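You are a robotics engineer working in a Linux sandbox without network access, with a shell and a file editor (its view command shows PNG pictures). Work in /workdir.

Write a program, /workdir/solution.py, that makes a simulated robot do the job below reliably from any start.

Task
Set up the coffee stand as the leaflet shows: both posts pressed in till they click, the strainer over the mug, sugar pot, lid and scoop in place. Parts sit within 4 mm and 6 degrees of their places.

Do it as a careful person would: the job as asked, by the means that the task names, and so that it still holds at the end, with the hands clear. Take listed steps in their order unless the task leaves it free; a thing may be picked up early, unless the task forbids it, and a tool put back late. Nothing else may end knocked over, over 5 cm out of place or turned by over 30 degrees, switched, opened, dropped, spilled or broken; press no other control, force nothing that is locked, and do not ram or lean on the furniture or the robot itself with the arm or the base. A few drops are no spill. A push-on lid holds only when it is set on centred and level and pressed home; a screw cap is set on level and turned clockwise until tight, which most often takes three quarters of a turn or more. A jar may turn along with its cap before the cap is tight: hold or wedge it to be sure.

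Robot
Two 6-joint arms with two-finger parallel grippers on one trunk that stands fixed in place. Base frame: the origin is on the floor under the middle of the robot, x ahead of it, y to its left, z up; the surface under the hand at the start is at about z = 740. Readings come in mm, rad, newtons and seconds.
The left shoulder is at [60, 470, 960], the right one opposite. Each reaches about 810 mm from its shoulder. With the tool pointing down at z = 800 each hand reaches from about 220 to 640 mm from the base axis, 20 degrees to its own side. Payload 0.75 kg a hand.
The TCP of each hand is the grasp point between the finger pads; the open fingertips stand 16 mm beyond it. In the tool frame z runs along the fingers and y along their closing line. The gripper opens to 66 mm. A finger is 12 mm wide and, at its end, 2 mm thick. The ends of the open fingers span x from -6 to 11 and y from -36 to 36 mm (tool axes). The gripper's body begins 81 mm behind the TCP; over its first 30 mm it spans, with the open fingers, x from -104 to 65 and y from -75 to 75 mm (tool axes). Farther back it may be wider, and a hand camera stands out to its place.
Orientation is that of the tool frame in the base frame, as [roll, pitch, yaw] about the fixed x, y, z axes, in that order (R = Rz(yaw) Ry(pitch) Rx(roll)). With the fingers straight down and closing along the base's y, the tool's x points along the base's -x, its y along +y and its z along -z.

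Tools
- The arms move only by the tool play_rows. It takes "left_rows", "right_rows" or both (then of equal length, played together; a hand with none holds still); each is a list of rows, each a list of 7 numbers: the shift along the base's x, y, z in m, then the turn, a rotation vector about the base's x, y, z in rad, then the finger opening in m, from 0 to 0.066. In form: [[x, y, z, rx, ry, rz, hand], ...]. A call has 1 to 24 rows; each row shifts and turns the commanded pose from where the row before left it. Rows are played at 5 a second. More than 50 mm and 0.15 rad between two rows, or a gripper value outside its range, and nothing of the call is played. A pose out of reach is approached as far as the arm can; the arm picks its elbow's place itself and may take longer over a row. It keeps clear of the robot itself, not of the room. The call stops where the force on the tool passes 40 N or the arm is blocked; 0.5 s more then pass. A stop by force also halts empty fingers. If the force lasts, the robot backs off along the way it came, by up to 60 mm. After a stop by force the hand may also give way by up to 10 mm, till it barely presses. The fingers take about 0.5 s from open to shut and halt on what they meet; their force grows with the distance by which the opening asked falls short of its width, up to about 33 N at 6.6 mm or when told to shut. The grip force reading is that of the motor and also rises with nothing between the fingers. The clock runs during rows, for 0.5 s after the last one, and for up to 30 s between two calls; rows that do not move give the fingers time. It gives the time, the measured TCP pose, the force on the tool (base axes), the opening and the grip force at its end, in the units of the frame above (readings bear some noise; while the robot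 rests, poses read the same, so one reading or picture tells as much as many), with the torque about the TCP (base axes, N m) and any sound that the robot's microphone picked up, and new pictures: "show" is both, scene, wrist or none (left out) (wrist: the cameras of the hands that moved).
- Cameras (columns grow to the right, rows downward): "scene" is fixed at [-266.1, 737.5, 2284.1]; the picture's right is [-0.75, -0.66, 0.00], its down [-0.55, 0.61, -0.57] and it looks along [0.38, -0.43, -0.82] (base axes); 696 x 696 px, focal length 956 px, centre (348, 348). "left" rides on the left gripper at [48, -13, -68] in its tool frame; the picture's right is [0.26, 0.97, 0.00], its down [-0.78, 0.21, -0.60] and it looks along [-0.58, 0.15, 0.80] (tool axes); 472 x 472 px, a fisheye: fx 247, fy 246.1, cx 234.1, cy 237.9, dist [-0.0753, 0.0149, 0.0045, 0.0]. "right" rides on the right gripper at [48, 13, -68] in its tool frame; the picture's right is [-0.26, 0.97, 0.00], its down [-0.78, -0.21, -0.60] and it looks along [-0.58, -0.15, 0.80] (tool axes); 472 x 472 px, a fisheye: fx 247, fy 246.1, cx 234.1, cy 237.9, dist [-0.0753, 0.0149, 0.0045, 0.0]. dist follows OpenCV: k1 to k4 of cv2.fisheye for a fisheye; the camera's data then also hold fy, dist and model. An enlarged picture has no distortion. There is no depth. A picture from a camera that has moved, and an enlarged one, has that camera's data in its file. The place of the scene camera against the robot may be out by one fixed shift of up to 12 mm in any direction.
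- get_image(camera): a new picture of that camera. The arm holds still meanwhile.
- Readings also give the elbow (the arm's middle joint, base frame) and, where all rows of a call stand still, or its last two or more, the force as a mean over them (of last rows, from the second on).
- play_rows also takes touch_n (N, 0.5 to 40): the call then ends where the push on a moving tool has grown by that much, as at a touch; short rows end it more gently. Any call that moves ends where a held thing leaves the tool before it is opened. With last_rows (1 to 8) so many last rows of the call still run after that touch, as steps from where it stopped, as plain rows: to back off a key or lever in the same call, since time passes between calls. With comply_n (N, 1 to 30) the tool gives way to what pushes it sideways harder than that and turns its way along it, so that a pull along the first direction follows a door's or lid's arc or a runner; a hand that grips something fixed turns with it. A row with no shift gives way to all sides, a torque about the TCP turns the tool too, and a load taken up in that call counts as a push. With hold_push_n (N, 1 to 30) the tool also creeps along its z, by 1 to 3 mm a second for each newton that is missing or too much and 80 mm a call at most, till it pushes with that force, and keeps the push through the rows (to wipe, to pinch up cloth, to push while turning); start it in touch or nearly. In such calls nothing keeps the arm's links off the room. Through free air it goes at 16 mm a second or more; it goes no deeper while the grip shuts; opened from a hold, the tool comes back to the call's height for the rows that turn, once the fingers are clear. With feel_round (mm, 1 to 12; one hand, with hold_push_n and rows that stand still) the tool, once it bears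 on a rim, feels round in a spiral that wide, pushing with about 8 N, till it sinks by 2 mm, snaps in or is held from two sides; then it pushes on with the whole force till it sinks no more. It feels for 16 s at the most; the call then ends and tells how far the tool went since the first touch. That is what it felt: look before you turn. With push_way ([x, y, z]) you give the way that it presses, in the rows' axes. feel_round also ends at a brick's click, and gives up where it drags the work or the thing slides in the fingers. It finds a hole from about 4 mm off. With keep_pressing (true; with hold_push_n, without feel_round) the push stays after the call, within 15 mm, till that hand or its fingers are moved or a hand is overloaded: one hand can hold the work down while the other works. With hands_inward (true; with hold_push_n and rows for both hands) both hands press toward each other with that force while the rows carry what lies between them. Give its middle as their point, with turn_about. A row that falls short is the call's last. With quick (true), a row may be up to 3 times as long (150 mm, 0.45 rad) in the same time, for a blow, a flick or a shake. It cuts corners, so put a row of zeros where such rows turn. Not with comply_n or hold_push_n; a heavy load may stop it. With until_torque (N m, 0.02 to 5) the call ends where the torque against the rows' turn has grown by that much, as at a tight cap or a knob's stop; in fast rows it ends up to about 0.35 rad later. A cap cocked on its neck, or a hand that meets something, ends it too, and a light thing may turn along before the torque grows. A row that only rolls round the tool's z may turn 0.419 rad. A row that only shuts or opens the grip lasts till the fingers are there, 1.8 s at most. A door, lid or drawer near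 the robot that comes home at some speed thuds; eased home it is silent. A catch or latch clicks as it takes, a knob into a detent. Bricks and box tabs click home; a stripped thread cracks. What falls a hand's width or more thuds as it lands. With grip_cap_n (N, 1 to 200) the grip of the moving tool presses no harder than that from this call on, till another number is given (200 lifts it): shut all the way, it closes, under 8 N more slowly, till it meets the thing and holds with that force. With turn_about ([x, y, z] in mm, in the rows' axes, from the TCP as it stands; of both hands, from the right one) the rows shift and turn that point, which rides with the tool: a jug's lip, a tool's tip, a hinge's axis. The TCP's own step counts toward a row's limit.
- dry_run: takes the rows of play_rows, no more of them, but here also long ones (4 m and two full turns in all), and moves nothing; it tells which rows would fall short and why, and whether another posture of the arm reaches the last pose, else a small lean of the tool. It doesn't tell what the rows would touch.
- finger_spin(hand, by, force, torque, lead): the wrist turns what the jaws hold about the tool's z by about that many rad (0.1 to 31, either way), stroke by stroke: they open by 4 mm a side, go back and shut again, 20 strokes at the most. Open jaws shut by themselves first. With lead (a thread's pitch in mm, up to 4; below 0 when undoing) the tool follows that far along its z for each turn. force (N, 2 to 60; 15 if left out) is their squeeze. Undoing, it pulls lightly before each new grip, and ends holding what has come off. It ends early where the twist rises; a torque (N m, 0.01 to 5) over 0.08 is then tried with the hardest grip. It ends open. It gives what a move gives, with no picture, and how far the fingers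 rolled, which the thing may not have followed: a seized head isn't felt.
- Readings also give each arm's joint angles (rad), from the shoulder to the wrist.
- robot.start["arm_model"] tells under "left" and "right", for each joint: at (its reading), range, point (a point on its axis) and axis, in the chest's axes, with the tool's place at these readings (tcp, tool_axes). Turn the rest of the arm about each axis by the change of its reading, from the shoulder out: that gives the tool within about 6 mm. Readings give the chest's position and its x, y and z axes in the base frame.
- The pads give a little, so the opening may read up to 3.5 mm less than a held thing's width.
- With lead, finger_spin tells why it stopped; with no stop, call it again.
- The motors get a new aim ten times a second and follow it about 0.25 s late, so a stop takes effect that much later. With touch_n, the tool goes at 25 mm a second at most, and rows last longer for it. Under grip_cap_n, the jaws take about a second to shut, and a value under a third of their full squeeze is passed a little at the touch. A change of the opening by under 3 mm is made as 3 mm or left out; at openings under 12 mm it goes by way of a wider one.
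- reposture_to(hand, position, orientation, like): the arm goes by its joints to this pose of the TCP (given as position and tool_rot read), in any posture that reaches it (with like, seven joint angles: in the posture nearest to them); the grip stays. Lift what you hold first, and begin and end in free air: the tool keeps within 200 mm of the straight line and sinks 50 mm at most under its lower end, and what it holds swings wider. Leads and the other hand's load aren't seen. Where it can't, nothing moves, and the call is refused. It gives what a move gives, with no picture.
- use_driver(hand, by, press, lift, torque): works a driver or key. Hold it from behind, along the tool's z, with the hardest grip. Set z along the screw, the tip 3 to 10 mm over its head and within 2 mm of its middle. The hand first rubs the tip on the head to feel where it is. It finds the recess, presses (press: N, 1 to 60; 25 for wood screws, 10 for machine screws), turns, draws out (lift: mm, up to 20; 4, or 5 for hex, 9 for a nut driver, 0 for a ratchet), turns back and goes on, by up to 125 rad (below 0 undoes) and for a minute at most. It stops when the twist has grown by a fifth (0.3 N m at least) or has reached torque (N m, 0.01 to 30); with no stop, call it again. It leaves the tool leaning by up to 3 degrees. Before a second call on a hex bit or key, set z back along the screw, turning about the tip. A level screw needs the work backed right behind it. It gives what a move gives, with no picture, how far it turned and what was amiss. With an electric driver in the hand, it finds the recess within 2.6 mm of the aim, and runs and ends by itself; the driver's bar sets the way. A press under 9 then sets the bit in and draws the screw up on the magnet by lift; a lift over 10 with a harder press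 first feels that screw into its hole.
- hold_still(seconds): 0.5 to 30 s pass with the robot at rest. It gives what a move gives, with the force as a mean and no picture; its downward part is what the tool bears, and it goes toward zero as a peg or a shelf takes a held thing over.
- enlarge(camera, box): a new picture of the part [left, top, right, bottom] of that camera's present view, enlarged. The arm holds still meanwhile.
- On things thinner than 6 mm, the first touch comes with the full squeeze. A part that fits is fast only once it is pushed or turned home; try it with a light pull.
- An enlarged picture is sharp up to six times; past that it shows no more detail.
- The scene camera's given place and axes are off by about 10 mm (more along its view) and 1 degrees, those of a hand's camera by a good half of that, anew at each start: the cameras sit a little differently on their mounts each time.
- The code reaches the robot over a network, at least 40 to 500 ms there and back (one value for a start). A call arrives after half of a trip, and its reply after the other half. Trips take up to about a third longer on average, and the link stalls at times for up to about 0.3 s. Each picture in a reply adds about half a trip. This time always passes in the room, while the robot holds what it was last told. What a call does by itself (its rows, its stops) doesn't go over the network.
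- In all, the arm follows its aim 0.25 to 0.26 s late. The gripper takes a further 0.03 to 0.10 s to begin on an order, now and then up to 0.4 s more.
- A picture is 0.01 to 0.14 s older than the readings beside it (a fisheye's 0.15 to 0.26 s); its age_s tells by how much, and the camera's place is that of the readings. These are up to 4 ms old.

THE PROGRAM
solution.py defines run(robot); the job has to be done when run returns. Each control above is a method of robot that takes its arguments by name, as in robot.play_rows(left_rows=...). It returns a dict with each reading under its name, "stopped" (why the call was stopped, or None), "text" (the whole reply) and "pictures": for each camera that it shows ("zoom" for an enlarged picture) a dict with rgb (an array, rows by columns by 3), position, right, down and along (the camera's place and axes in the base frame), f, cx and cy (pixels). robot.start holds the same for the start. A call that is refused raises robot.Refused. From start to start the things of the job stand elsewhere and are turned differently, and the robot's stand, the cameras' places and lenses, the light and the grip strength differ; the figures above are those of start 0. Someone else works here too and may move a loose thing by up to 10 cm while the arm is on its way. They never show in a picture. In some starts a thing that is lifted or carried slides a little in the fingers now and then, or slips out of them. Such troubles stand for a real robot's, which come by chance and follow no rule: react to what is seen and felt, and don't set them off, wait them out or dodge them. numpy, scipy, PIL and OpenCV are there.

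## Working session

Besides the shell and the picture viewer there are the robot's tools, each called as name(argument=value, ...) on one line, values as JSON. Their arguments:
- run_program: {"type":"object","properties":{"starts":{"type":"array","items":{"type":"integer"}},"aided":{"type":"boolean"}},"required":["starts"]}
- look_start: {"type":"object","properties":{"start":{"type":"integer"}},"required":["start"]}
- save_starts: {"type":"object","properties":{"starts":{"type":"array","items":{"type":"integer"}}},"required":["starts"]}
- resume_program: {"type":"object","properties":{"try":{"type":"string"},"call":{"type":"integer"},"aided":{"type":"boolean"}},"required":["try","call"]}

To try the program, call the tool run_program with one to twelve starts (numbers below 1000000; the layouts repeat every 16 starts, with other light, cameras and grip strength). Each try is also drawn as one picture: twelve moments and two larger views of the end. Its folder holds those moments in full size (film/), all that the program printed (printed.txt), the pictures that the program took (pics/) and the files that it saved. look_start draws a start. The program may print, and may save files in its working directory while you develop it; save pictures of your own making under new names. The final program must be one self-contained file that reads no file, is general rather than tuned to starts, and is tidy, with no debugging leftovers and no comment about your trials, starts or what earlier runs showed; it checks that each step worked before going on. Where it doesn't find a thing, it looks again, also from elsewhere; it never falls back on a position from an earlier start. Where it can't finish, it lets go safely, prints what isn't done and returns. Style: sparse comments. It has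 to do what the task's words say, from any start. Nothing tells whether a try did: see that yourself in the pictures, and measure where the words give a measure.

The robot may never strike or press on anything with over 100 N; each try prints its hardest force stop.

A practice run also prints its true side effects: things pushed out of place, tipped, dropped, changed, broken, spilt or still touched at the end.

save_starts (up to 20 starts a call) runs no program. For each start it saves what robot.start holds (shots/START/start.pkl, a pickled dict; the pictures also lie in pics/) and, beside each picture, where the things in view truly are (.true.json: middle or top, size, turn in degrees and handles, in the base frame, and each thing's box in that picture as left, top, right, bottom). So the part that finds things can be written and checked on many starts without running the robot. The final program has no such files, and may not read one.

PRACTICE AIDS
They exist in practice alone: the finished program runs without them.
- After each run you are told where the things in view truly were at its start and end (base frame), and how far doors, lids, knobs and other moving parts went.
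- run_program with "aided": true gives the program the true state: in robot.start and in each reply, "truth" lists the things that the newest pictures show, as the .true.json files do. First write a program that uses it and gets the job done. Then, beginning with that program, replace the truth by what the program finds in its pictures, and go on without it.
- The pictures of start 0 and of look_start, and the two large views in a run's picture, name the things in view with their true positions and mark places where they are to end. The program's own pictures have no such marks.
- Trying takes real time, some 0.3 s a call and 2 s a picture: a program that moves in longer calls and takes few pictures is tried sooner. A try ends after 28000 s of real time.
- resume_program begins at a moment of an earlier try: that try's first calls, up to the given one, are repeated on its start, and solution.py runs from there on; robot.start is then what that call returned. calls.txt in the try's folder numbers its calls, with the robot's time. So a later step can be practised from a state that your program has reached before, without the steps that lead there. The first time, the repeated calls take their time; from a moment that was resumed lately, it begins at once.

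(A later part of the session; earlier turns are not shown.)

```bash
cd /workdir && ls && wc -l src/*.py && cat dev/mk.sh && cat src/g_plan.py
```

```text
dev
dev_old
pics
runs
shots
solution.py
src
src_old
src_v2
src_v3
src_v4
src_v5
src_v6
src_v7
start0
   100 src/a_geom.py
   179 src/b_shape.py
   115 src/c_parts.py
   222 src/d_view.py
   265 src/e_arm.py
   577 src/f_world.py
   443 src/g_plan.py
   583 src/h_job.py
  2484 total
cd /workdir; cat src/*.py dev/dbg.py $* > solution.py; python3 -c "import ast;ast.parse(open('solution.py').read())"


# ---------------------------------------------------------------- grips

LEANS = np.array([0, 10, 20, 28, 35, 41, 46, 51, -10, -20, -28, -35, -41, -46, -51]) * DEG
ALL_LEANS = np.r_[LEANS, np.array([62, 75, 90, 110, 130, -62, -75, -90, -110, -130]) * DEG]
HAND_CORNERS = np.vstack([list(itertools.product(*limits.T)) for limits in HAND_BOXES])
HAND_PROBES = np.array([(x, y, -72) for x in (-26, 26) for y in range(-77, 78, 22)] + [(x, y, -93) for y in (-24, 0, 24)
                       for x in (-50, -72, -94, -116)] + [(x, y, -68) for x in (45, 67) for y in (-25, 0, 25)], np.float32)


class Grip:
    """The tool's pose in a part's frame, the width there, the opening to come with, and the way back till clear."""

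    def __init__(self, G, width, opening, cost, standoff):
        self.G, self.width, self.opening, self.cost, self.standoff = G, width, opening, cost, standoff


def pinches(kind, centre, closing, down, width, depth, cost=0.0, leans=LEANS, spare=8.0, askew=0):
    """Grips across width whose fingertips reach depth past the centre, the tool leaning about the closing line.

    With askew there are also grips tipped sideways by that many degrees, which right the part as they shut."""
    grips, opening, centre = [], min(OPEN, width + 2 * spare), np.array(centre, float)
    for lean, flip in itertools.product(leans, (1, -1)):
        y, z = flip * closing, rotv(closing * lean) @ down
        reach = min(TIP, (depth - 5 * abs(math.sin(lean))) / max(math.cos(lean), 1e-3))
        G = pose(np.array([np.cross(y, z), y, z]).T, centre + z * (reach - TIP) - 2 * np.cross(y, z))
        P = apply(inv(G), kind.cloud)
        free = finger_gap(np.vstack([P, P + 12 * Z]), opening).min() > 2 and finger_gap(P, width).min() > -2.5
        if reach > -1 and free and body_gap(P).min() > 8:
            lane = (np.abs(P[:, 0]) < 25) & (np.abs(P[:, 1]) < opening / 2 + 15)
            standoff = max(30.0, TIP + 14 - P[lane, 2].min())
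            grips.append(Grip(G, width, opening, cost, standoff))
            for tip in (askew, -askew) if askew and abs(lean) < 0.85 else ():
                swing = pose(rotv(np.cross(closing, down) * tip * DEG), centre - 1.5 * down) @ pose(p=-centre)
                grips.append(Grip(swing @ G, width, opening, cost + 2.5, standoff))
    return grips


def around(degrees):
    return rot_z(degrees * DEG)[:, 0]


@functools.lru_cache(None)
def grips_of(kind, astray=False):
    pinch, sets = functools.partial(pinches, kind), []
    if kind is MUG:
        sets = [pinch(42 * Z, around(a), -Z, 55.5, 15, abs(a) / 150, ALL_LEANS) for a in range(-60, 61, 15)]
        sets += [pinch(26.6 * around(a) + 50 * Z, around(a), -Z, 3, 7, 2, spare=7) for a in range(-45, 226, 15)]
    elif kind is POT:
        sets = [pinch(33 * Z, X, -Z, 49, 14, 0, ALL_LEANS, askew=10), pinch((23.4, 0, 41), X, -Z, 2.5, 7, 2, spare=7)]
    elif kind is LID:
        sets = [pinch(21 * Z, X, -Z, 15.8, 6, 0, ALL_LEANS, 7, 14)]
    elif kind is POST:
        sets = [pinch(z * Z, X, -Z, 17.2, 16, cost, ALL_LEANS) for z, cost in ((116, 0), (132, 0.3))]
        sets += [pinch(z * Z, X, Y, 17.2, 8, 0.8) for z in (80, 115)]
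    elif kind is SCOOP:
        rolls = ((0, 5.2, 7), (12, 4.6, 5), (-12, 4.6, 5), (22, 3.7, 4.5), (-22, 3.7, 4.5), (32, 2.6, 4), (-32, 2.6, 4))
        sets = [pinch(z * Z, around(a + b), around(a + b + 90), 12, depth, abs(z - 45) / 60 + (a / 18) ** 2, spare=spare)
                for z in (12, 32, 45, 58) for a, depth, spare in rolls for b in (0, 180)]
        sets += [pinch(50 * Z, around(a + b), around(a + b + 90), 12, 7, 0.3, leans=np.array([0, 20, 35, 46, 56, -20, -35, -46, -56]) * DEG)
                 for a in range(45, 136, 15) for b in (0, 180)]
        sets += [pinch(89 * Z, X, -Z, 30, 12, 0.3, LEANS[np.abs(LEANS) < 0.75])]
        sets += [pinch(89 * Z, rot_y(a * DEG)[:, 0], side * Y, 30, 5.2, 1.5 + (side < 0), spare=7)
                 for a in (0, 20, -20, 40, -40, 55, -55) for side in (1, -1)]
    elif kind is YOKE:
        sets = [pinch(33.3 * around(a) + 6 * Z, around(a), -Z, 11.5, 4, 0.2 + abs(a - 90) / 60) for a in (90, 65, 115, 50, 130)]
        sets += [pinch((x, 0, 6), Y, -Z, 32, 4, (x - 50) / 50) for x in (54, 66)] + [pinch((51.8, 0, 6), X, -Z, 48.5, 4, 0.3)]
    elif kind is STRAINER:
        sets = [pinch((0, -62, 5.3), rot_y(a * DEG)[:, 0], -rot_y(a * DEG)[:, 2], 11.9, 12, abs(a) / 40, ALL_LEANS)
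                for a in (0, 15, -15, 30, -30, 45, -45)]
    return sum(sets, []) + (rescue_grips(kind) if astray else [])


def rescue_grips(kind):
    """Further grips, for a part that has fallen."""
    pinch, sets, leans = functools.partial(pinches, kind), [], np.r_[LEANS, 58 * DEG, -58 * DEG]
    if kind is MUG:
        sets = [pinch(14 * Z, around(a), Z, 55, 15, 1 + abs(a) / 150) for a in range(-45, 46, 15)]
    elif kind is POT:
        sets = [pinch(13 * Z, X, Z, 48.5, 14, 1)]
    elif kind is LID:
        sets = [pinch(6.9 * Z, X, -tipped(136), 50, 11, 1, leans)]
    elif kind is POST:
        sets = [pinch(z * Z, X, Y, 17.2, 4.5, 1.2 + abs(z - 95) / 40, spare=6) for z in (50, 75, 100, 132)]
    elif kind is SCOOP:
        sets = [pinch(z * Z, around(a), around(a + 90), 12, 4.5, 2, spare=5) for z in (20, 45) for a in range(0, 360, 20)]
    elif kind is STRAINER:
        sets = [pinch((0, -64, 5.3), rot_y(a * DEG)[:, 0], -rot_y(a * DEG)[:, 2], 11.9, 5, 1 + abs(math.sin(a * DEG)), leans, 6)
                for a in (0, 40, -40, 55, -55, 68, -68, 80, -80, 160, -160, 180)]
    return sum(sets, [])


@functools.lru_cache(None)
def pin_grips():
    """Grips on a post's pin with the fingertips just over its shoulder."""
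    return pinches(POST, (SHOULDER + 6) * Z, X, -Z, 9.8, 5, -1.5)


def symmetries(kind):
    count = kind.fold or 36
    return np.array([pose(rot_z(2 * PI * k / count)) for k in range(count)])


# ---------------------------------------------------------------- room to move

LEVELS = 0, 800, 825, 855, 890, 930, 970, 1010, 1060, 1120, 1180
DETOURS = 0, 0.15, -0.15, 0.3, -0.3, 0.5, -0.5


def headroom(tools, opening):
    """How high the fingertips and the rest of the hand stay over the table."""
    up, height = tools[..., 2, :3], tools[..., 2, 3] - TABLE_Z
    tips = np.minimum(7.9 * up[..., 0], -2.2 * up[..., 0]) - np.abs(up[..., 1]) * (opening / 2 + 1) + TIP * up[..., 2]
    return height + tips, height + (up @ HAND_CORNERS.T).min(-1)


def strain(arm, tools):
    """What these tool poses cost the arm; inf where it cannot work."""
    q = arm.solve(tools)
    cost = ((np.maximum(1.05 - q[..., 2], 0) / 0.36) ** 2 + 0.15 * q[..., 3] ** 2 + 1.6 * (1 + tools[..., 2, 2])
            + (np.maximum(0.75 - q[..., 4], 0) / 0.4) ** 2 + (np.maximum(np.abs(q[..., 5]) - 2.2, 0) / 0.6) ** 2
            + (np.maximum(q[..., 4] - 1.85, 0) / 0.3) ** 2)
    return np.where(within(q, np.array([0.1, 0.05, 0.14, 0.2, 0.07, 0.17])), cost, np.inf)


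class Room:
    """The obstacles as points."""

    def __init__(self, points):
        self.points, self.tree = points, cKDTree(points)

    def heights(self):
        heights = np.full((256, 400), TABLE_Z - 9, np.float32)
        np.maximum.at(heights, self.cells(self.points), self.points[:, 2])
        return cv2.dilate(heights, cv2.getStructuringElement(cv2.MORPH_CROSS, (3, 3)))

    @staticmethod
    def cells(P):
        return np.clip(P[..., 0] / 4, 0, 255).astype(int), np.clip(P[..., 1] / 4 + 200, 0, 399).astype(int)

    def blocked(self, tools):
        """A quick test of many tool poses for those whose hand is plainly in something."""
        P = HAND_PROBES @ tools[:, :3, :3].transpose(0, 2, 1) + tools[:, None, :3, 3]
        return (P[..., 2] < self.heights[self.cells(P)] + 6).any(1)

    def hand_gap(self, arm, q, opening):
        """The least room left around the fingers and, with an allowance, around the hand and forearm."""
        _, joints, T = arm.frames(q + arm.offsets)
        P = apply(inv(T), self.points[self.tree.query_ball_point(apply(T, -90 * Z), 175)])
        gap = min(40.0, finger_gap(P, opening).min(), body_gap(P).min() - 7) if len(P) else 40.0
        forearm = np.linspace(joints[2], joints[3], 10)
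        return min(gap, self.tree.query(forearm, distance_upper_bound=100)[0].min() - 38)

    def gap(self, arm, q, opening, load=None):
        """The same in travel, where the table and the load count too."""
        T = arm.tool_at(q)
        gap = min(self.hand_gap(arm, q, opening), *headroom(T, opening))
        if load is not None:
            P = apply(T, load)
            gap = min(gap, self.tree.query(P, distance_upper_bound=40)[0].min(), P[:, 2].min() - TABLE_Z)
        return gap


def find_way(world, arm, goal):
    """The lowest free joint path to goal: up, across and down. A load goes round things rather than over, and stays upright."""
    room, held = world.room(), arm.held
    load = apply(held.T, held.kind.cloud[::len(held.kind.cloud) // 250 + 1]) if held else None
    opening = arm.opening if held else max(arm.opening, arm.grip)
    A, B = arm.tool, arm.tool_at(goal)
    count = math.ceil(max(np.abs(goal - arm.q) * [600, 600, 500, 200, 200, 130]) / 16) + 2
    joints = np.linspace(arm.q, goal, count)
    across = np.array([arm.tool_at(q) for q in joints])
    wrists = across[:, :3, 3] - HAND * across[:, :3, 2]
    upright = held and max(tilt_of(A @ held.T), tilt_of(B @ held.T)) < 0.3
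    if upright:
        ups = np.linspace((A @ held.T)[:3, 2], (B @ held.T)[:3, 2], count)
        across = np.array([pose(turn_between((T @ held.T)[:3, 2], unit(up)) @ T[:3, :3]) for T, up in zip(across, ups)])
    ends = [room.gap(arm, q, opening, load) for q in (arm.q, goal)]
    bow = np.outer(np.sin(np.linspace(0, PI, count)), np.cross(Z, B[:3, 3] - A[:3, 3]))
    best = (-np.inf, None)
    for level, detour in itertools.product(LEVELS, DETOURS if held and norm(bow[count // 2]) > 80 else (0,)):
        heights = np.linspace(max(A[2, 3], level), max(B[2, 3], level), count)
        if level and level < min(A[2, 3], B[2, 3]):
            continue
        up, down = np.arange(A[2, 3], heights[0] - 1, 15), np.arange(B[2, 3], heights[-1] - 1, 15)[::-1]
        k = np.r_[[0] * len(up), np.arange(count), [count - 1] * len(down)].astype(int)
        T, W = across[k], wrists[k] + detour * bow[k] - arm.shoulder
        W[:, 2] = np.r_[up, heights, down] - HAND * T[:, 2, 2] - arm.shoulder[2]
        W[:, :2] *= np.minimum(1, np.sqrt(np.maximum(599 ** 2 - W[:, 2] ** 2, 1)) / np.hypot(W[:, 0], W[:, 1]))[:, None]
        T[:, :3, 3] = arm.shoulder + W + HAND * T[:, :3, 2]
        path = arm.solve(T)
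        path[:, 3:] = joints[k, 3:] + wrap(path[:, 3:] - joints[k, 3:])
        path = np.clip(path, np.minimum(LOW, arm.q), np.maximum(HIGH, arm.q))
        if np.isnan(path).any() or np.abs(np.diff(path, axis=0)).max() > 0.6:
            continue
        gaps = np.array([room.gap(arm, q, opening, load) for q in path])
        first, last = len(up), len(up) + count - 1
        run = np.arange(len(path)) * min(5.0, 0.3 * (norm(B[:3, 3] - A[:3, 3]) + 100 * norm(between(A, B)[3:])) / count)
        need = np.minimum(20, np.minimum(min(gaps[first], 20) + run - run[first], min(gaps[last], 20) + run[last] - run)) - 3
        need[:first + 1], need[last:] = min(ends[0], 9) - 3, min(ends[1], 9) - 3
        spare = (gaps - need).min()
        if spare >= 0:
            return path[1:]
        if spare > best[0] and gaps[first + 1:last].min(initial=9) > 4:
            best = spare, path[1:]
    if best[0] < -9:
        raise Setback("no free way for the %s arm" % arm.side)
    return best[1]


# ---------------------------------------------------------------- routes

REGRIP = 3.0


class Spot:
    """A place for a part, given in its support's frame; depth is how far the part sinks into it."""

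    def __init__(self, seat, support=None, depth=0.0, toll=0.0, clicks=False, rest=None):
        self.seat, self.support, self.depth, self.toll, self.clicks, self.rest = seat, support, depth, toll, clicks, rest

    @property
    def T(self):
        return self.support.T @ self.seat if self.support else self.seat

    @property
    def lift(self):
        return self.depth + (14 if self.depth else 24)

    @property
    def play(self):
        return 0.3 if self.clicks else 1.5

    @property
    def exit(self):
        return self.lift * Z

    @property
    def guides(self):
        """The things by which the spot is aimed at."""
        return [thing for thing in (self.support.support, self.support) if thing] if self.support else []

    def turns(self, toll):
        return [Spot(self.seat @ pose(rot_z(a * DEG)), self.support, self.depth, toll) for a in range(15, 360, 15)]

    def settled(self, T):
        """Where a part at about T comes to rest here: level and at the spot's height."""
        T = inv(self.T) @ T
        return self.T @ flat_pose(*np.clip(T[:2, 3], -self.play, self.play), 0, yaw_of(T))

    def holds(self, thing, mm=3.5, degrees=5.5):
        if thing.holder or any(known.T is None for known in (thing, *self.guides)):
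            return False
        T, fold = inv(self.T) @ thing.T, thing.kind.fold
        twist = abs(wrap(yaw_of(T) * fold)) / max(1, fold)
        return norm(T[:3, 3]) < mm and tilt_of(T) < 5 * DEG and twist < degrees * DEG


class Bridge(Spot):
    """The yoke's place, on the shoulders of the two posts as they stand."""

    def __init__(self, base, posts):
        super().__init__(np.eye(4), base, 14.0)
        self.posts = posts

    @property
    def T(self):
        a, b = (apply(post.T, (SHOULDER + 8) * Z) for post in self.posts)
        return flat_pose(*((a + b) / 2 - 8 * Z), math.atan2(b[1] - a[1], b[0] - a[0]))

    @property
    def guides(self):
        return [self.support] + self.posts


class Cradle(Spot):
    """The strainer's place: in the yoke's ring, facing the same way as the base."""

    def __init__(self, base, yoke):
        super().__init__(pose(p=YOKE_TOP * Z), yoke, SOCK)
        self.base = base

    @property
    def T(self):
        return flat_pose(*super().T[:3, 3], yaw_of(self.base.T))

    @property
    def guides(self):
        return [self.base, self.support]


class Stroke(Spot):
    """A place behind a thing for the foot of a held post, which from there draws the thing along by pull."""

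    def __init__(self, thing, foot, pull, toll):
        super().__init__(inv(thing.T) @ pose(p=foot), thing, toll=toll)
        self.pull = pull

    @property
    def T(self):
        return pose(p=(*super().T[:2, 3], TABLE_Z + 3.5))

    @property
    def exit(self):
        return self.pull


def strokes(world, thing):
    """Ways to rake a thing to where a hand can take it."""
    room, cloud, grips = world.room(thing), thing.cloud, grips_of(thing.kind, thing.astray)
    ground, centre, pulls = cKDTree(room.points[:, :2]), cloud.mean(0), []
    for way in map(around, range(0, 360, 15)):
        lane = cloud[np.abs((cloud - centre) @ np.cross(Z, way)) < 12]
        foot = centre + way * (((lane - centre) @ way).min() - 17)
        askew = thing.kind in (SCOOP, POST) and abs(way @ thing.T[:3, 2]) > 0.45
        for length in range(15, 130, 15):
            swept = np.vstack([cloud + way * length, foot - 8 * way, foot + way * length])
            if askew or ground.query(swept[:, :2])[0].min() < 12:
                break
            pulls.append((foot, way, length))
    if not pulls:
        return []
    spots = [Spot(shifted(thing.T, way * length)) for _, way, length in pulls]
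    tools = np.array([s.T for s in spots])[:, None, None] @ symmetries(thing.kind)[:, None] @ np.array([g.G for g in grips])
    costs = grip_costs(world, room, spots, tools, grips).min((0, 2, 3))
    return [Stroke(thing, foot, way * (length + 6), max(costs[k - 1:k + 1]) + length / 40)
            for k, (foot, way, length) in enumerate(pulls) if length > 15 and np.isfinite(costs[k - 1:k + 1]).all()]


def table_spots(world, thing, room, rests):
    """Free places on the table, at several yaws, where the thing can be left in one of these ways."""
    kind = thing.kind
    if not rests:
        return []
    grid = np.array(list(itertools.product(range(270, 640, 25), range(-330, 440, 25))), float)
    free = cKDTree(room.points[:, :2]).query(grid)[0] - norm(np.ptp(kind.hull @ rests[0][:2, :3].T, axis=0)) / 2.3
    reach = np.array([np.linalg.norm(grid - arm.shoulder[:2], axis=1) for arm in world.arms])
    merit = np.where(free > 18, np.minimum(free, 60), -np.inf)
    places = []
    for far in (reach.max(0), reach.max(0), reach.max(0), np.maximum(reach[0], 430), np.maximum(reach[1], 430)):
        score = merit - 0.5 * far - 0.05 * np.linalg.norm(grid - thing.middle[:2], axis=1)
        if np.isfinite(score.max()):
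            places.append(grid[score.argmax()])
            merit[np.linalg.norm(grid - places[-1], axis=1) < 80] = -np.inf
    spots = []
    for place, rest in itertools.product(places[::len(rests) // 8 + 1], rests):
        upset = not any(rest is proper for proper in kind.rests)
        for yaw in kind.yaws(rest, 30):
            T = flat_pose(*place, 0, yaw) @ rest
            T = shifted(T, np.r_[place - apply(T, kind.mid)[:2], 0])
            spots.append(Spot(T, toll=2.0 * upset, rest=None if upset else rest))
    return spots


def grip_costs(world, room, spots, tools, grips, held=False):
    """For each arm, spot, symmetry and grip: the cost of coming, gripping and lifting there.

    If the thing is held, that is the last grip, and may be opened a little over the table."""
    width, standoff, price = np.array([((g.opening + g.width) / 2, g.standoff, g.cost) for g in grips]).T
    tips, body = headroom(tools, width)
    if held:
        short = np.clip(-tips[..., -1], 0, 9)
        tips[..., -1] += short
        body[..., -1] += short
    cost = np.full((2, *tips.shape), np.inf, np.float32)
    n, s, k = np.nonzero((tips > -1) & (body > 11) & (tools[..., 2, 2] < 0.1))
    poses = np.repeat(tools[None, n, s, k], 3, 0)
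    poses[1, :, :3, 3] -= poses[1, :, :3, 2] * standoff[k, None]
    poses[2, :, :3, 3] += np.array([spot.exit for spot in spots])[n]
    for a, arm in enumerate(world.arms):
        i = np.flatnonzero(np.linalg.norm(poses[0, :, :3, 3] - HAND * poses[0, :, :3, 2] - arm.shoulder, axis=1) < 600)
        i = i[~room.blocked(poses[0, i]) & ~room.blocked(poses[1, i])]
        cost[a, n[i], s[i], k[i]] = strain(arm, poses[:, i]).max(0)
    return cost + (price / 2 + 0.06 * np.maximum(22 - body, 0)).astype(np.float32)


class Leg:
    """One carry: an arm takes a part at the tool pose pick and leaves it at spot, with the tool at drop.

    The cost and the stances (arm, joints, opening) are those of the whole route that it begins."""

    def __init__(self, arm, grip, pick, spot, drop, cost, stances):
        self.arm, self.grip, self.pick, self.spot, self.drop = arm, grip, pick, spot, drop
        self.cost, self.stances = cost, stances

    def passes(self, points):
        room = Room(points)
        return all(room.hand_gap(*stance) > 6 for stance in self.stances)


def find_route(world, room, thing, goals, stops, shunned, grips=None, least_gap=2.5):
    """The first leg of the cheapest chain of carries that brings the thing to a goal, with new grips at stops."""
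    grips = list(grips or grips_of(thing.kind, thing.astray))
    count = len(grips)
    if thing.holder:
        grips.append(Grip(inv(thing.T), thing.grip.width, thing.grip.opening, 0, thing.grip.standoff))
    spots = [Spot(thing.pose, None, thing.depth)] + goals + stops
    tools = np.array([s.T for s in spots])[:, None, None] @ symmetries(thing.kind)[:, None] @ np.array([g.G for g in grips])
    cost = grip_costs(world, room, spots, tools, grips, bool(thing.holder))
    for arm, T in shunned:
        cost[world.arms.index(arm)] += 3 * (np.abs(tools - T) < [0.2, 0.2, 0.2, 25]).all((-1, -2))
    checked = {}
    if thing.holder:
        held = world.arms.index(thing.holder), 0, 0, count
        cost[:, 0] = np.inf
        cost[held], checked[held] = 0, []
    least, tolls = cost.min(2), np.array([s.toll for s in spots], np.float32)
    used = np.flatnonzero(np.isfinite(least).sum(1).max(0) > 1)
    fresh = np.where(used == count, np.inf, 0).astype(np.float32)
    for _ in range(600 if len(used) else 0):
        table = least[:, :, used]
        values = [np.where((np.arange(len(spots)) - 1) % len(spots) < len(goals), tolls, np.inf)]
        for _ in range(3 if stops else 0):
            onward = (table + values[-1][:, None]).min(1, keepdims=True) + fresh
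            values.append(np.minimum(values[-1], (table + onward).min((0, 2)) + tolls + REGRIP))
            values[-1][0] = np.inf
        chain, node, total = [], 0, None
        while not 0 < node <= len(goals):
            arrive = table + values.pop()[:, None]
            options = table[:, node] + arrive.min(1) + (fresh if node else 0)
            a, k = np.unravel_index(options.argmin(), options.shape)
            if not np.isfinite(options[a, k]):
                return None
            total, after = total or float(options[a, k]), arrive[a, :, k].argmin()
            chain += [(a, n, cost[a, n, :, used[k]].argmin(), used[k]) for n in (node, after)]
            node = after
        if all(index in checked for index in chain):
            start, end = chain[:2]
            leg = Leg(world.arms[start[0]], grips[start[3]], tools[start[1:]], spots[end[1]], tools[end[1:]], total,
                      sum((checked[index] for index in chain), []))
            leg.gap = least_gap  # dbg
            return leg
        for index in set(chain) - set(checked):
            a, n, _, k = index
            arm, T, grip = world.arms[a], tools[index[1:]], grips[k]
            poses = [shifted(T, -T[:3, 2] * grip.standoff * part) for part in (0, 0.5, 1)] + [shifted(T, spots[n].exit)]
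            checked[index] = [(arm, q, grip.opening) for q in arm.solve(np.array(poses))]
            gap = min(room.hand_gap(*stance) for stance in checked[index])
            cost[index] += 0.15 * max(12 - gap, 0) if gap > least_gap else np.inf
            least[a, n, k] = cost[a, n, :, k].min()
    return None
```

```bash
cd /workdir && cat src/h_job.py
```

```text
# ---------------------------------------------------------------- the job

# Where the left hand stands to look over the table: x, y, z, heading, lean and roll. The right one mirrors it.
LOOKOUTS = [(300, 400, 1070, 0, -5, 0), (510, 390, 1040, -25, 5, 25), (450, 150, 1020, -20, 0, -10), (270, 130, 1040, -45, -8, 10)]
FURTHER_LOOKOUTS = [(580, 260, 1000, 10, 15, 0), (540, 520, 1020, -50, 0, 0), (330, 0, 990, -20, 15, 0), (300, 330, 1020, -90, 0, 30)]
# Shifts for new tries at a hole: along the line of sight, where a picture tells least, and across it.
ASIDE = np.array([(0, 0, 0), (0, 0, 0), (-1.6, 0, 0), (1.6, 0, 0), (0, 1.4, 0), (0, -1.4, 0), (-3.3, 0, 0), (3.3, 0, 0),
                  (0, 2.9, 0), (0, -2.9, 0)])


class Stuck(Exception):
    """A step cannot be done."""


class NoRoute(Stuck):
    """No chain of carries leads there, as things stand."""


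class Job:
    def __init__(self, robot):
        self.arms = [Arm(robot, side) for side in ("left", "right")]
        self.world = World(self.arms)
        self.shunned, self.troubles = [], {}

    @contextlib.contextmanager
    def attempt(self):
        """Ends at a setback, which the next attempt is to make good."""
        try:
            yield
        except Setback as setback:
            note("SETBACK", setback)
            if isinstance(setback, Lost):
                self.forget(setback.thing)

    def lookout(self, arm, place):
        x, y, z, heading, lean, roll = place
        R = rot_z(-arm.sign * heading * DEG) @ rot_y(-lean * DEG) @ DOWN @ rot_z(arm.sign * roll * DEG)
        return arm.solve(pose(R, (x, -arm.sign * y, z)))

    def finger_view(self, arm):
        return arm.shoot(apply(arm.tool, [p for side in (1, -1) for p in finger_corners(arm.opening, side, -8, 30)]))

    def survey(self):
        """Looks over the table from above, calibrating each camera by its fingers on the way."""
        w, views = self.world, []
        for arm in self.arms * 2:
            if np.abs(arm.q - PARK).max() > 0.1:
                with self.attempt():
                    arm.send([arm.aim + arm.inverse(shifted(arm.read, max(0.0, 1060 - arm.read[2, 3]) * Z)) - arm.q])
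                with self.attempt():
                    arm.resync(PARK)
        for arm in self.arms:
            wide, close = [], []
            for k, place in enumerate(LOOKOUTS):
                arm.grip = 30 if k == 1 else OPEN
                arm.go(np.linspace(arm.q, self.lookout(arm, place), 8)[1:], rest=4)
                wide.append(arm.shoot())
                if k < 2:
                    close.append(self.finger_view(arm))
            arm.go(np.linspace(arm.q, PARK, 8)[1:])
            balance_white(arm, wide)
            for view in close:
                view.develop()
                w.sight_fingers(view)
            views += wide
        w.find_all(views)

    # ------------------------------------------------------------ going and looking

    def park(self, arm):
        if np.abs(arm.q - PARK).max() > 0.1:
            arm.go(find_way(self.world, arm, PARK), rest=0)
            arm.resync(PARK)

    def travel(self, arm, T):
        q = arm.solve(T)
        if not within(q):
            raise Setback("the %s arm cannot reach that far" % arm.side)
        self.park(self.arms[arm is self.arms[0]])
        arm.go(find_way(self.world, arm, q), 30 if arm.held else 40, 4)
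        self.world.drift(arm)

    def above(self, arm, T, heights):
        """The first of these heights over T that the arm reaches with room to spare."""
        room = self.world.room()
        for height in heights:
            U = shifted(T, height * Z)
            if np.isfinite(strain(arm, U)) and room.hand_gap(arm, arm.solve(U), arm.grip) > 8:
                return U
        return T

    def frame(self, arm, *clouds, margin=8.0):
        P = np.vstack(clouds)
        return arm.shoot(np.vstack([P + d for d in np.vstack([np.eye(3), -np.eye(3)]) * margin]))

    def check_scene(self, view, *but):
        """Looks anew for each thing in the view that is not where it was."""
        w = self.world
        for thing in w.known(*but, w.leaflet, w.beaker):
            if not thing.holder and view.inside(view.project(thing.middle), 25) and w.sight(view, thing) is False:
                if thing.quality < 0.3 and not thing.support:
                    w.look_for(thing, [view], thing.middle, 1.3)

    def forget(self, thing):
        """Gives up a thing's place, or the belief that it is in the hand."""
        arm = thing.holder
        if thing.T is not None:
            thing.last = Spot(thing.pose)
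        thing.T = thing.holder = thing.support = None
        thing.depth, thing.astray = 0.0, thing in self.world.parts
        if arm:
            arm.held = None
            with contextlib.suppress(Setback):
                arm.set_grip(thing.grip.opening, 3)
                arm.glide(arm.tool @ pose(p=-thing.grip.standoff * Z))

    def stands(self):
        """The free hands' lookouts."""
        return [(arm, arm.tool_at(self.lookout(arm, place))) for arm in self.arms for place in LOOKOUTS + FURTHER_LOOKOUTS
                if not arm.held]

    def seats(self, thing):
        """The holes and recesses that may have caught a lost part."""
        w, goal = self.world, thing.goal
        seats = [goal] if goal and all(guide.T is not None for guide in goal.guides) else []
        return seats + (w.sockets(w.base, w.block) if thing.kind in (POST, SCOOP) else [])

    def search(self, thing):
        """Looks over the table for a thing whose place is not known. A part has to be seen close up from two sides."""
        w, stands, close = self.world, self.stands(), []
        inquiry = Inquiry(w, thing, self.seats(thing))
        point = apply(thing.last.T, thing.kind.mid) if thing.last else np.array([500, 0, TABLE_Z])
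        while stands:
            arm, T = stands.pop(np.argmin([oversight(T, point) for _, T in stands]))
            with self.attempt():
                arm.grip = OPEN
                self.travel(arm, T)
                view = arm.shoot()
                self.check_scene(view)
                if thing not in w.parts:
                    if w.look_for(thing, [view], least=1.2):
                        return
                elif inquiry.consider([view], False):
                    close = [self.frame(arm, apply(inquiry.guess[0], thing.kind.hull), margin=22)] + close[:2]
                    votes = sorted(inquiry.consider(close, True) + [0, 0])
                    if votes[-2] > (0.3 if len(stands) > 11 else 0.2):
                        thing.astray = True
                        return inquiry.conclude(close)
                    if votes[-1] > 0.3:
                        point = apply(inquiry.guess[0], thing.kind.mid)
        thing.last = None

    def locate(self, *needed):
        """Searches for these things, where they are not known, and for whatever has gone missing."""
        for thing in self.world.things:
            if thing.T is None and (thing.last or thing in needed):
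                self.search(thing)
            if thing.T is None and thing in needed:
                raise Stuck("the %s is nowhere to be seen" % thing.name)

    def watch(self, arm, thing, margin):
        """A close look at a thing that is about to be taken."""
        w, before = self.world, thing.T
        view = self.frame(arm, thing.cloud, margin=margin)
        if thing is w.scoop:
            w.turn_over(view, thing)
        seen = w.sight(view, thing, least=0.5 if margin > 5 else 0.35)
        if seen is False and (thing.support or not w.look_for(thing, [view, arm.shoot()], thing.middle, 1.25)):
            raise Lost(thing)
        if seen and thing.kind.handle:
            w.aim_handle(thing, [view])
        change = between(before, thing.T)
        if thing.snug and margin > 5:
            raise Replan("the %s is in its place after all" % thing.name)
        if norm(change[:3]) > 25 or (thing.kind.fold and norm(change[3:]) > 0.25):
            raise Replan("the %s lies elsewhere" % thing.name)

    def watch_held(self, arm, view):
        """Updates where the held thing sits in the fingers."""
        w, thing = self.world, arm.held
        for slack, gate in ((0.15, 12), (1.5, 30), (12, 40)):
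            w.slacken(thing, slack * np.array([0.4, 0.08, 0.5, 0.004, 0.015, 0.005]))
            if w.sight(view, thing, gate=gate) is not False:
                break

    # ------------------------------------------------------------ taking and leaving

    def take(self, thing, leg):
        """Brings the fingers round the thing, guided by the hand's camera, and shuts them."""
        w, arm, grip = self.world, leg.arm, leg.grip
        local = inv(thing.T) @ leg.pick

        def target(back):
            return thing.T @ local @ pose(p=-back * Z)

        arm.grip = grip.opening
        self.travel(arm, self.above(arm, target(grip.standoff), (80, 55, 30)))
        self.check_scene(arm.shoot(), thing)
        self.watch(arm, thing, 20)
        self.travel(arm, target(grip.standoff))
        self.watch(arm, thing, 8)
        try:
            arm.settle(target(grip.standoff), near=1.5, tilt=0.03)
            arm.glide(target(7), touch_n=15)
            self.watch(arm, thing, 5)
            arm.settle(target(5), near=1.2, tilt=0.05)
            arm.close_in(target(0))
            if norm(between(arm.tool, target(0))[:3]) > 2:
                arm.close_in(target(-0.5))
            note("  at", between(arm.tool, target(0))[:3], arm.force)
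            arm.set_grip(0, 5)
            if abs(arm.opening - grip.width + 1) > 4 or arm.opening < 0.3:
                raise Setback("the fingers shut to %.0f mm on the %s" % (arm.opening, thing.name))
        except Setback:
            arm.set_grip(grip.opening, 3)
            arm.glide(arm.tool @ pose(p=-grip.standoff * Z))
            raise
        if thing.rest is HANGING:
            w.put(w.beaker, flat_pose(*thing.T[:2, 3], TABLE_Z), (1, 1, 1, 0.01, 0.01, 0.01), BEAKER.rests[0], by=arm)
        T = inv(arm.tool) @ thing.T
        T[1, 3] -= (T @ local)[1, 3]
        w.put(thing, T, np.full(6, 1e-3), holder=arm)
        w.slacken(thing, (1.3, 0.7, 1.3, 0.04, 0.035, 0.04))
        arm.held, arm.width, thing.grip = thing, arm.opening, grip

    def pick(self, thing, leg):
        arm, lift = leg.arm, Spot(thing.T, None, thing.depth).lift
        self.take(thing, leg)
        thing.depth = 0.0
        arm.glide(shifted(arm.tool, lift * Z), 8)
        self.watch_held(arm, self.frame(arm, thing.cloud))

    def place(self, thing, leg):
        w, arm, spot = self.world, leg.arm, leg.spot
        twist = inv(spot.T) @ leg.drop @ thing.T

        def target(up):
            return shifted(spot.T @ twist, up * Z) @ inv(thing.T)

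        def look(wide=False):
            ring = apply(spot.T, [(x, y, spot.depth) for x in (-40, 40) for y in (-40, 40)])
            low = thing.cloud[thing.cloud[:, 2] < thing.cloud[:, 2].min() + (70 if thing.kind is POST else 110)]
            view = arm.shoot() if wide else self.frame(arm, low, ring)
            self.watch_held(arm, view)
            for guide in spot.guides:
                if w.sight(view, guide) is False and wide and guide.quality < 0.3 and guide in (w.base, w.block):
                    raise Lost(guide)

        self.travel(arm, self.above(arm, target(spot.lift), (30, 15)))
        if spot.support:
            look(True)
            look()
            if isinstance(spot, Stroke):
                return self.draw(arm, thing, spot, target, look)
            if isinstance(spot, Bridge):
                self.peek(arm, target(spot.lift + 8), 45 * spot.T[:3, 1], look)
            if spot.depth > 20:
                arm.settle(target(spot.depth + 9), thing.T[:3, 3], 1.5)
                look()
            self.insert(arm, thing, spot, target, look)
        else:
            view = arm.shoot()
            self.check_scene(view)
            self.watch_held(arm, self.frame(arm, thing.cloud))
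            low = max(-0.5, -headroom(target(0), arm.opening)[0])
            arm.settle(target(low + 4.5), thing.T[:3, 3], 2.0, 0.025)
            arm.close_in(target(low), thing.T[:3, 3])
        self.let_go(arm, spot)

    def peek(self, arm, T, across, look):
        """Looks from either side of T at what the held thing hides there."""
        room = self.world.room()
        for U in (shifted(T, across), shifted(T, -across)):
            if np.isfinite(strain(arm, U)) and room.hand_gap(arm, arm.solve(U), arm.opening) > 10:
                arm.glide(U, 15, 4)
                look(True)
        arm.glide(T, 15, 0)

    def insert(self, arm, thing, spot, target, look):
        """Lowers the held thing into its spot. Where it stands up on the rim, it is lifted and tried a little aside."""
        def height():
            return thing.pose[2, 3] - spot.T[2, 3]

        entry, tilt = min(spot.depth, 20), 0.012 if thing.kind is YOKE else 0.025
        sight = (thing.pose - arm.tool @ arm.camera)[:2, 3]
        for aside in ASIDE @ rot_z(math.atan2(sight[1], sight[0])).T:
            arm.settle(shifted(target(entry + 9), aside), thing.T[:3, 3], 3.0, tilt)
            look()
            for up in (5.5, 3):
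                arm.close_in(shifted(target(entry + up), aside), thing.T[:3, 3], 0.7)
                note("  stair", height() - entry, (thing.pose[:3, 3] - spot.T[:3, 3] - aside)[:2])
            look()
            foot = thing.T[:3, 3]
            if norm((thing.pose[:3, 3] - spot.T[:3, 3] - aside)[:2]) > 0.9:
                arm.close_in(shifted(target(entry + 1.7), aside), foot, 0.7)
                note("  stair", height() - entry, (thing.pose[:3, 3] - spot.T[:3, 3] - aside)[:2])
            arm.close_in(shifted(target(entry - 5), aside), foot)
            note("entry", height() - entry, (thing.pose[:3, 3] - spot.T[:3, 3])[:2], arm.force)
            if height() < entry - 2.3:
                down = shifted(target(0), (thing.pose[:3, 3] - spot.T[:3, 3]) * [1, 1, 0])
                arm.follow(arm.line(shifted(down, -1.5 * Z)), 4, 2)
                note("down", height(), arm.force)
                if height() > 2.2 and thing.kind is STRAINER:
                    arm.close_in(down, foot)
                elif height() > 2.2 and thing.kind is not POST:
                    arm.press(down, foot, -6 * Z)
                    note("pressed", height(), arm.force)
                if height() < (5.5 if thing.kind in (POST, STRAINER) else 2.8):
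                    break
            if thing.fast:
                break
            arm.inch(foot, (entry + 9 - height()) * Z)
        else:
            arm.glide(shifted(arm.tool, 15 * Z))
            raise Setback("the %s does not go in" % thing.name)
        if spot.clicks and not thing.fast:
            self.push_home(arm, thing, down, (11, 16, 22))
        arm.relax()
        look()
        note("seen", between(spot.T, thing.pose) * [1, 1, 1, 57, 57, 57])

    def push_home(self, arm, post, T, forces):
        """Presses the post in with growing force till it clicks, or slides in the fingers."""
        for force in forces:
            stopped = arm.press(T, post.T[:3, 3], -force * Z)
            note("press", force, arm.tool[2, 3] - T[2, 3], arm.force, stopped, post.fast)
            if post.fast or stopped or arm.tool[2, 3] < T[2, 3] - 5:
                break

    def draw(self, arm, post, stroke, target, look):
        """Lowers the post's foot behind a thing and pulls that along."""
        w, thing, foot, way = self.world, stroke.support, post.T[:3, 3], unit(stroke.pull)
        arm.settle(target(10), foot, 2.0, 0.025)
        look()
        for up in (4, 0):
            arm.close_in(target(up), foot, 0.7)
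        start = post.pose[:3, 3]
        arm.follow(arm.line(shifted(target(0), stroke.pull)), 5, 3, touch_n=20)
        note("drawn", post.pose[:3, 3] - start, post.pose[2, 3] - TABLE_Z, arm.force)
        drawn = max(0.0, (post.pose[:3, 3] - start) @ way - 10)
        w.put(thing, shifted(thing.T, way * drawn), (8, 8, 1, 0.01, 0.01, 0.3), thing.rest, by=arm)
        arm.glide(shifted(arm.tool, 30 * Z - 10 * way), 8)
        w.look_for(thing, [self.frame(arm, thing.cloud, margin=35)], thing.middle, 1.25)

    def let_go(self, arm, spot):
        w, thing = self.world, arm.held
        T, grip = thing.pose, thing.grip
        arm.held = None
        arm.set_grip(grip.opening, 4)
        thing.depth, thing.astray = spot.depth, not spot.support and spot.rest is None
        doubt = np.array([1, 1, 1, 0.03, 0.03, 0.04]) * (1 + 2 * thing.astray)
        w.put(thing, spot.T if thing.fast else T, doubt, spot.rest, support=spot.support, by=arm)
        thing.level()
        arm.glide(arm.tool @ pose(p=-grip.standoff * Z), 8, 4)
        view = self.frame(arm, thing.cloud, margin=25)
        for guide in spot.guides:
            w.sight(view, guide)
        if spot.support and not thing.fast:
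            thing.T = spot.settled(thing.T)
            thing.seat = inv(spot.support.T) @ thing.T
        if thing is w.scoop:
            w.turn_over(view, thing)
        if w.sight(view, thing) is False and not thing.fast:
            raise Lost(thing)

    def press_again(self, post):
        """Presses on the shoulder of a post that stands in its hole but has not clicked."""
        w = self.world
        leg = find_route(w, w.room(post), post, [post.goal], [], self.shunned, pin_grips() + grips_of(POST))
        if not leg:
            raise NoRoute("no hand gets at the post to press it")
        self.shunned.append((leg.arm, leg.pick))
        self.take(post, leg)
        self.push_home(leg.arm, post, shifted(leg.arm.tool, -3 * Z), (13, 19, 25, 31))
        leg.arm.relax()
        self.watch_held(leg.arm, self.frame(leg.arm, post.cloud))
        self.let_go(leg.arm, post.goal)

    # ------------------------------------------------------------ routes

    def stops(self, thing, room):
        """Where the thing may wait between two grips."""
        w, upset = self.world, thing.astray and thing.rest is None
        stops = table_spots(w, thing, room, thing.kind.rests + thing.kind.falls * upset)
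        if thing.kind is STRAINER and w.beaker.T is not None:
            stops += Spot(pose(p=BEAKER_TOP * Z), w.beaker, SOCK).turns(0)
        if thing.kind is POST:
            stops += w.sockets(w.base, w.block)
        if thing.kind is SCOOP:
            stops += [turn for spot in w.sockets(w.base, w.block) for turn in spot.turns(0.5)[::2]]
        return stops

    def plan(self, thing, goals, without=()):
        """The first leg of a route to one of the goals, or None."""
        room = self.world.room(thing, *without)
        route = functools.partial(find_route, self.world, room, thing, shunned=self.shunned)
        leg = route(goals, [])
        if not goals or (leg and leg.cost < REGRIP + 0.3 + min(goal.toll for goal in goals)):
            return leg
        stops = self.stops(thing, room)
        if thing.kind.fold == 1 and thing.goal in goals:
            stops += thing.goal.turns(0)
        upset = thing.astray and thing.goal in goals and tilt_of(thing.pose) > 100 * DEG
        brinks = table_spots(self.world, thing, room, thing.kind.brinks * upset)
        for gap in (2.5, -3) if thing.tight or thing.holder else (2.5,):
            leg = route(goals, stops, least_gap=gap) or leg or (route(brinks, stops, least_gap=gap) if brinks else None)
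            if leg:
                return leg
        return None

    def carry(self, thing, goals):
        """Takes the thing to one of the goals, by as many legs and new tries as that needs."""
        for tried in range(16):
            with self.attempt():
                self.locate(thing, *(guide for goal in goals for guide in goal.guides))
                if thing.fast or (tried and any(goal.holds(thing) for goal in goals)):
                    return
                leg, held = self.plan(thing, goals), bool(thing.holder)
                if not leg:
                    raise NoRoute("no hand can bring the %s there" % thing.name)
                try:
                    (self.place if held else self.pick)(thing, leg)
                except Setback as setback:
                    if not isinstance(setback, (Replan, Lost)):
                        self.shunned.append((leg.arm, leg.drop if held else leg.pick))
                    raise
                if held and leg.spot in goals:
                    return
        raise Stuck("the %s did not get there" % thing.name)

    def places_aside(self, other, leg):
        """The stops at which the other thing leaves the leg's route free."""
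        return [spot for spot in self.stops(other, self.world.room(other)) if leg.passes(apply(spot.T, other.kind.cloud))]

    def make_room(self, thing):
        """Moves one or two other loose parts aside, if that opens a route for the thing."""
        ends = thing.middle, thing.goal.T[:3, 3]
        gaps = {part: min(norm((part.middle - end)[:2]) for end in ends) for part in self.world.parts
                if part is not thing and part.T is not None and not part.done and not part.fast}
        loose = sorted((part for part in gaps if gaps[part] < 320), key=gaps.get)[:4]
        if not loose or not self.plan(thing, [thing.goal], loose):
            return False
        for group in [*itertools.combinations(loose, 1), *itertools.combinations(loose, 2)]:
            leg = self.plan(thing, [thing.goal], group)
            for other in group if leg else ():
                places = self.places_aside(other, leg) if not leg.passes(other.cloud) else []
                if places and self.plan(other, places):
                    self.carry(other, places)
                    return True
        return False

    def rake(self, thing):
        """Draws a thing that no hand can take into reach, with a loose post for a rake."""
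        w = self.world
        if thing.cloud[:, 2].min() > TABLE_Z + 5 or self.plan(thing, self.stops(thing, w.room(thing))):
            return False
        goals = strokes(w, thing)
        legs = {post: self.plan(post, goals) for post in w.posts if post is not thing and post.T is not None and not post.fast}
        post = min(filter(legs.get, legs), key=lambda post: legs[post].cost, default=None)
        if post:
            self.carry(post, goals)
            leg = self.plan(thing, [thing.goal])
            self.carry(post, (leg and self.places_aside(post, leg)) or w.sockets(w.block, w.base))
        return bool(post)

    def open_route(self, thing):
        """Moves other parts aside, failing that lets the hand pass closer, and failing that rakes."""
        if self.make_room(thing):
            return True
        tight, thing.tight = thing.tight, True
        return not tight or self.rake(thing)

    def set_down(self):
        """Frees the hands: to a proper stop if they can, else onto whatever lies below."""
        for arm in self.arms:
            if arm.held:
                with contextlib.suppress(Stuck):
                    self.carry(arm.held, self.stops(arm.held, self.world.room()))
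            if arm.held:
                room, P = self.world.room(), arm.held.cloud
                drop = (P[:, 2] - np.maximum(room.heights[room.cells(P)], TABLE_Z)).min()
                with self.attempt():
                    arm.glide(shifted(arm.tool, -max(0, min(drop, *headroom(arm.tool, arm.opening))) * Z), 8)
            if arm.held:
                self.forget(arm.held)

    # ------------------------------------------------------------ the steps

    def steps(self):
        """The leaflet's steps, as a part and its goal."""
        w, floor, left = self.world, BASE_TOP - RECESS, self.arms[0].shoulder
        yield w.mug, Spot(flat_pose(*MUG_SPOT, floor), w.base, RECESS)
        yield w.pot, Spot(flat_pose(*POT_SPOT, floor), w.base, RECESS)
        yield w.lid, Spot(flat_pose(0, 0, POT_TOP - LID_PLUG), w.pot, LID_PLUG)
        yield w.scoop, Spot(flat_pose(*SCOOP_SPOT, BASE_TOP - SCOOP_HOLE), w.base, SCOOP_HOLE)
        self.locate(w.base)
        holes, posts = [Spot(flat_pose(*hole, BASE_TOP - PEG), w.base, PEG, clicks=True) for hole in POST_SPOTS], list(w.posts)
        for hole in sorted(holes, key=lambda hole: -norm(hole.T[:3, 3] - left)):
            posts.sort(key=lambda post: (not hole.holds(post, 8), any(other.holds(post, 8) for other in holes),
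                                         np.inf if post.T is None else norm(post.middle - left)))
            yield posts.pop(0), hole
        yield w.yoke, Bridge(w.base, w.posts)
        yield w.strainer, Cradle(w.base, w.yoke)

    def finish(self, thing):
        """Works at one step till the part is seen in its place."""
        for tried in range(8):
            with self.attempt():
                self.locate(thing, *thing.goal.guides)
                if thing.snug or (thing.done and tried > 2):
                    return
                try:
                    if thing.goal.clicks and not thing.fast and thing.goal.holds(thing, 6):
                        self.press_again(thing)
                    else:
                        self.carry(thing, [thing.goal])
                except NoRoute:
                    if thing.holder:
                        self.set_down()
                    elif not self.open_route(thing):
                        raise
        if not thing.done:
            raise Stuck("it would not stay in its place")

    def inspect(self):
        """Looks at the stand with each hand, and gives up the place of a part that neither sees there."""
        w = self.world
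        misses = {part: 0 for part in w.parts if part.done}
        for arm in self.arms if misses else ():
            with self.attempt():
                arm.grip = OPEN
                self.travel(arm, min((T for other, T in self.stands() if other is arm), key=lambda T: oversight(T, w.base.middle)))
                view = self.frame(arm, w.base.cloud, *(part.cloud for part in misses), margin=15)
                w.sight(view, w.base)
                for part in misses:
                    seen = w.sight(view, part)
                    misses[part] += -1 if seen else seen is False and part.quality < 0.3
        for part in misses:
            if misses[part] > 0:
                self.forget(part)

    def work(self):
        self.survey()
        for _ in range(3):
            for thing, goal in self.steps():
                thing.goal = goal
                ready = all(guide.fast or guide.goal.holds(guide, 6) for guide in goal.guides if guide.goal)
                if ready and not thing.done and not any(part.support is thing for part in self.world.parts if thing.T is not None):
                    try:
                        self.finish(thing)
                        note("=====", thing.name)
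                    except Stuck as stuck:
                        note("=====", thing.name, stuck)
                        self.troubles[thing] = stuck
                        self.set_down()
            self.inspect()
            if all(part.done for part in self.world.parts):
                return

    def withdraw(self):
        self.set_down()
        for arm in self.arms * 2:
            with self.attempt():
                self.park(arm)


def oversight(T, point):
    """How far a point lies from the middle of what a hand at the lookout T sees."""
    return norm((apply(T, (-80, 0, 280)) - point)[:2])


def run(robot):
    job = Job(robot)
    try:
        job.work()
    except (Setback, Stuck) as trouble:
        print("Stopped:", trouble)
    job.withdraw()
    for part in job.world.parts:
        if not part.done:
            print("Not done: the %s (%s)" % (part.name, job.troubles.get(part, "it was not seen in its place")))
```

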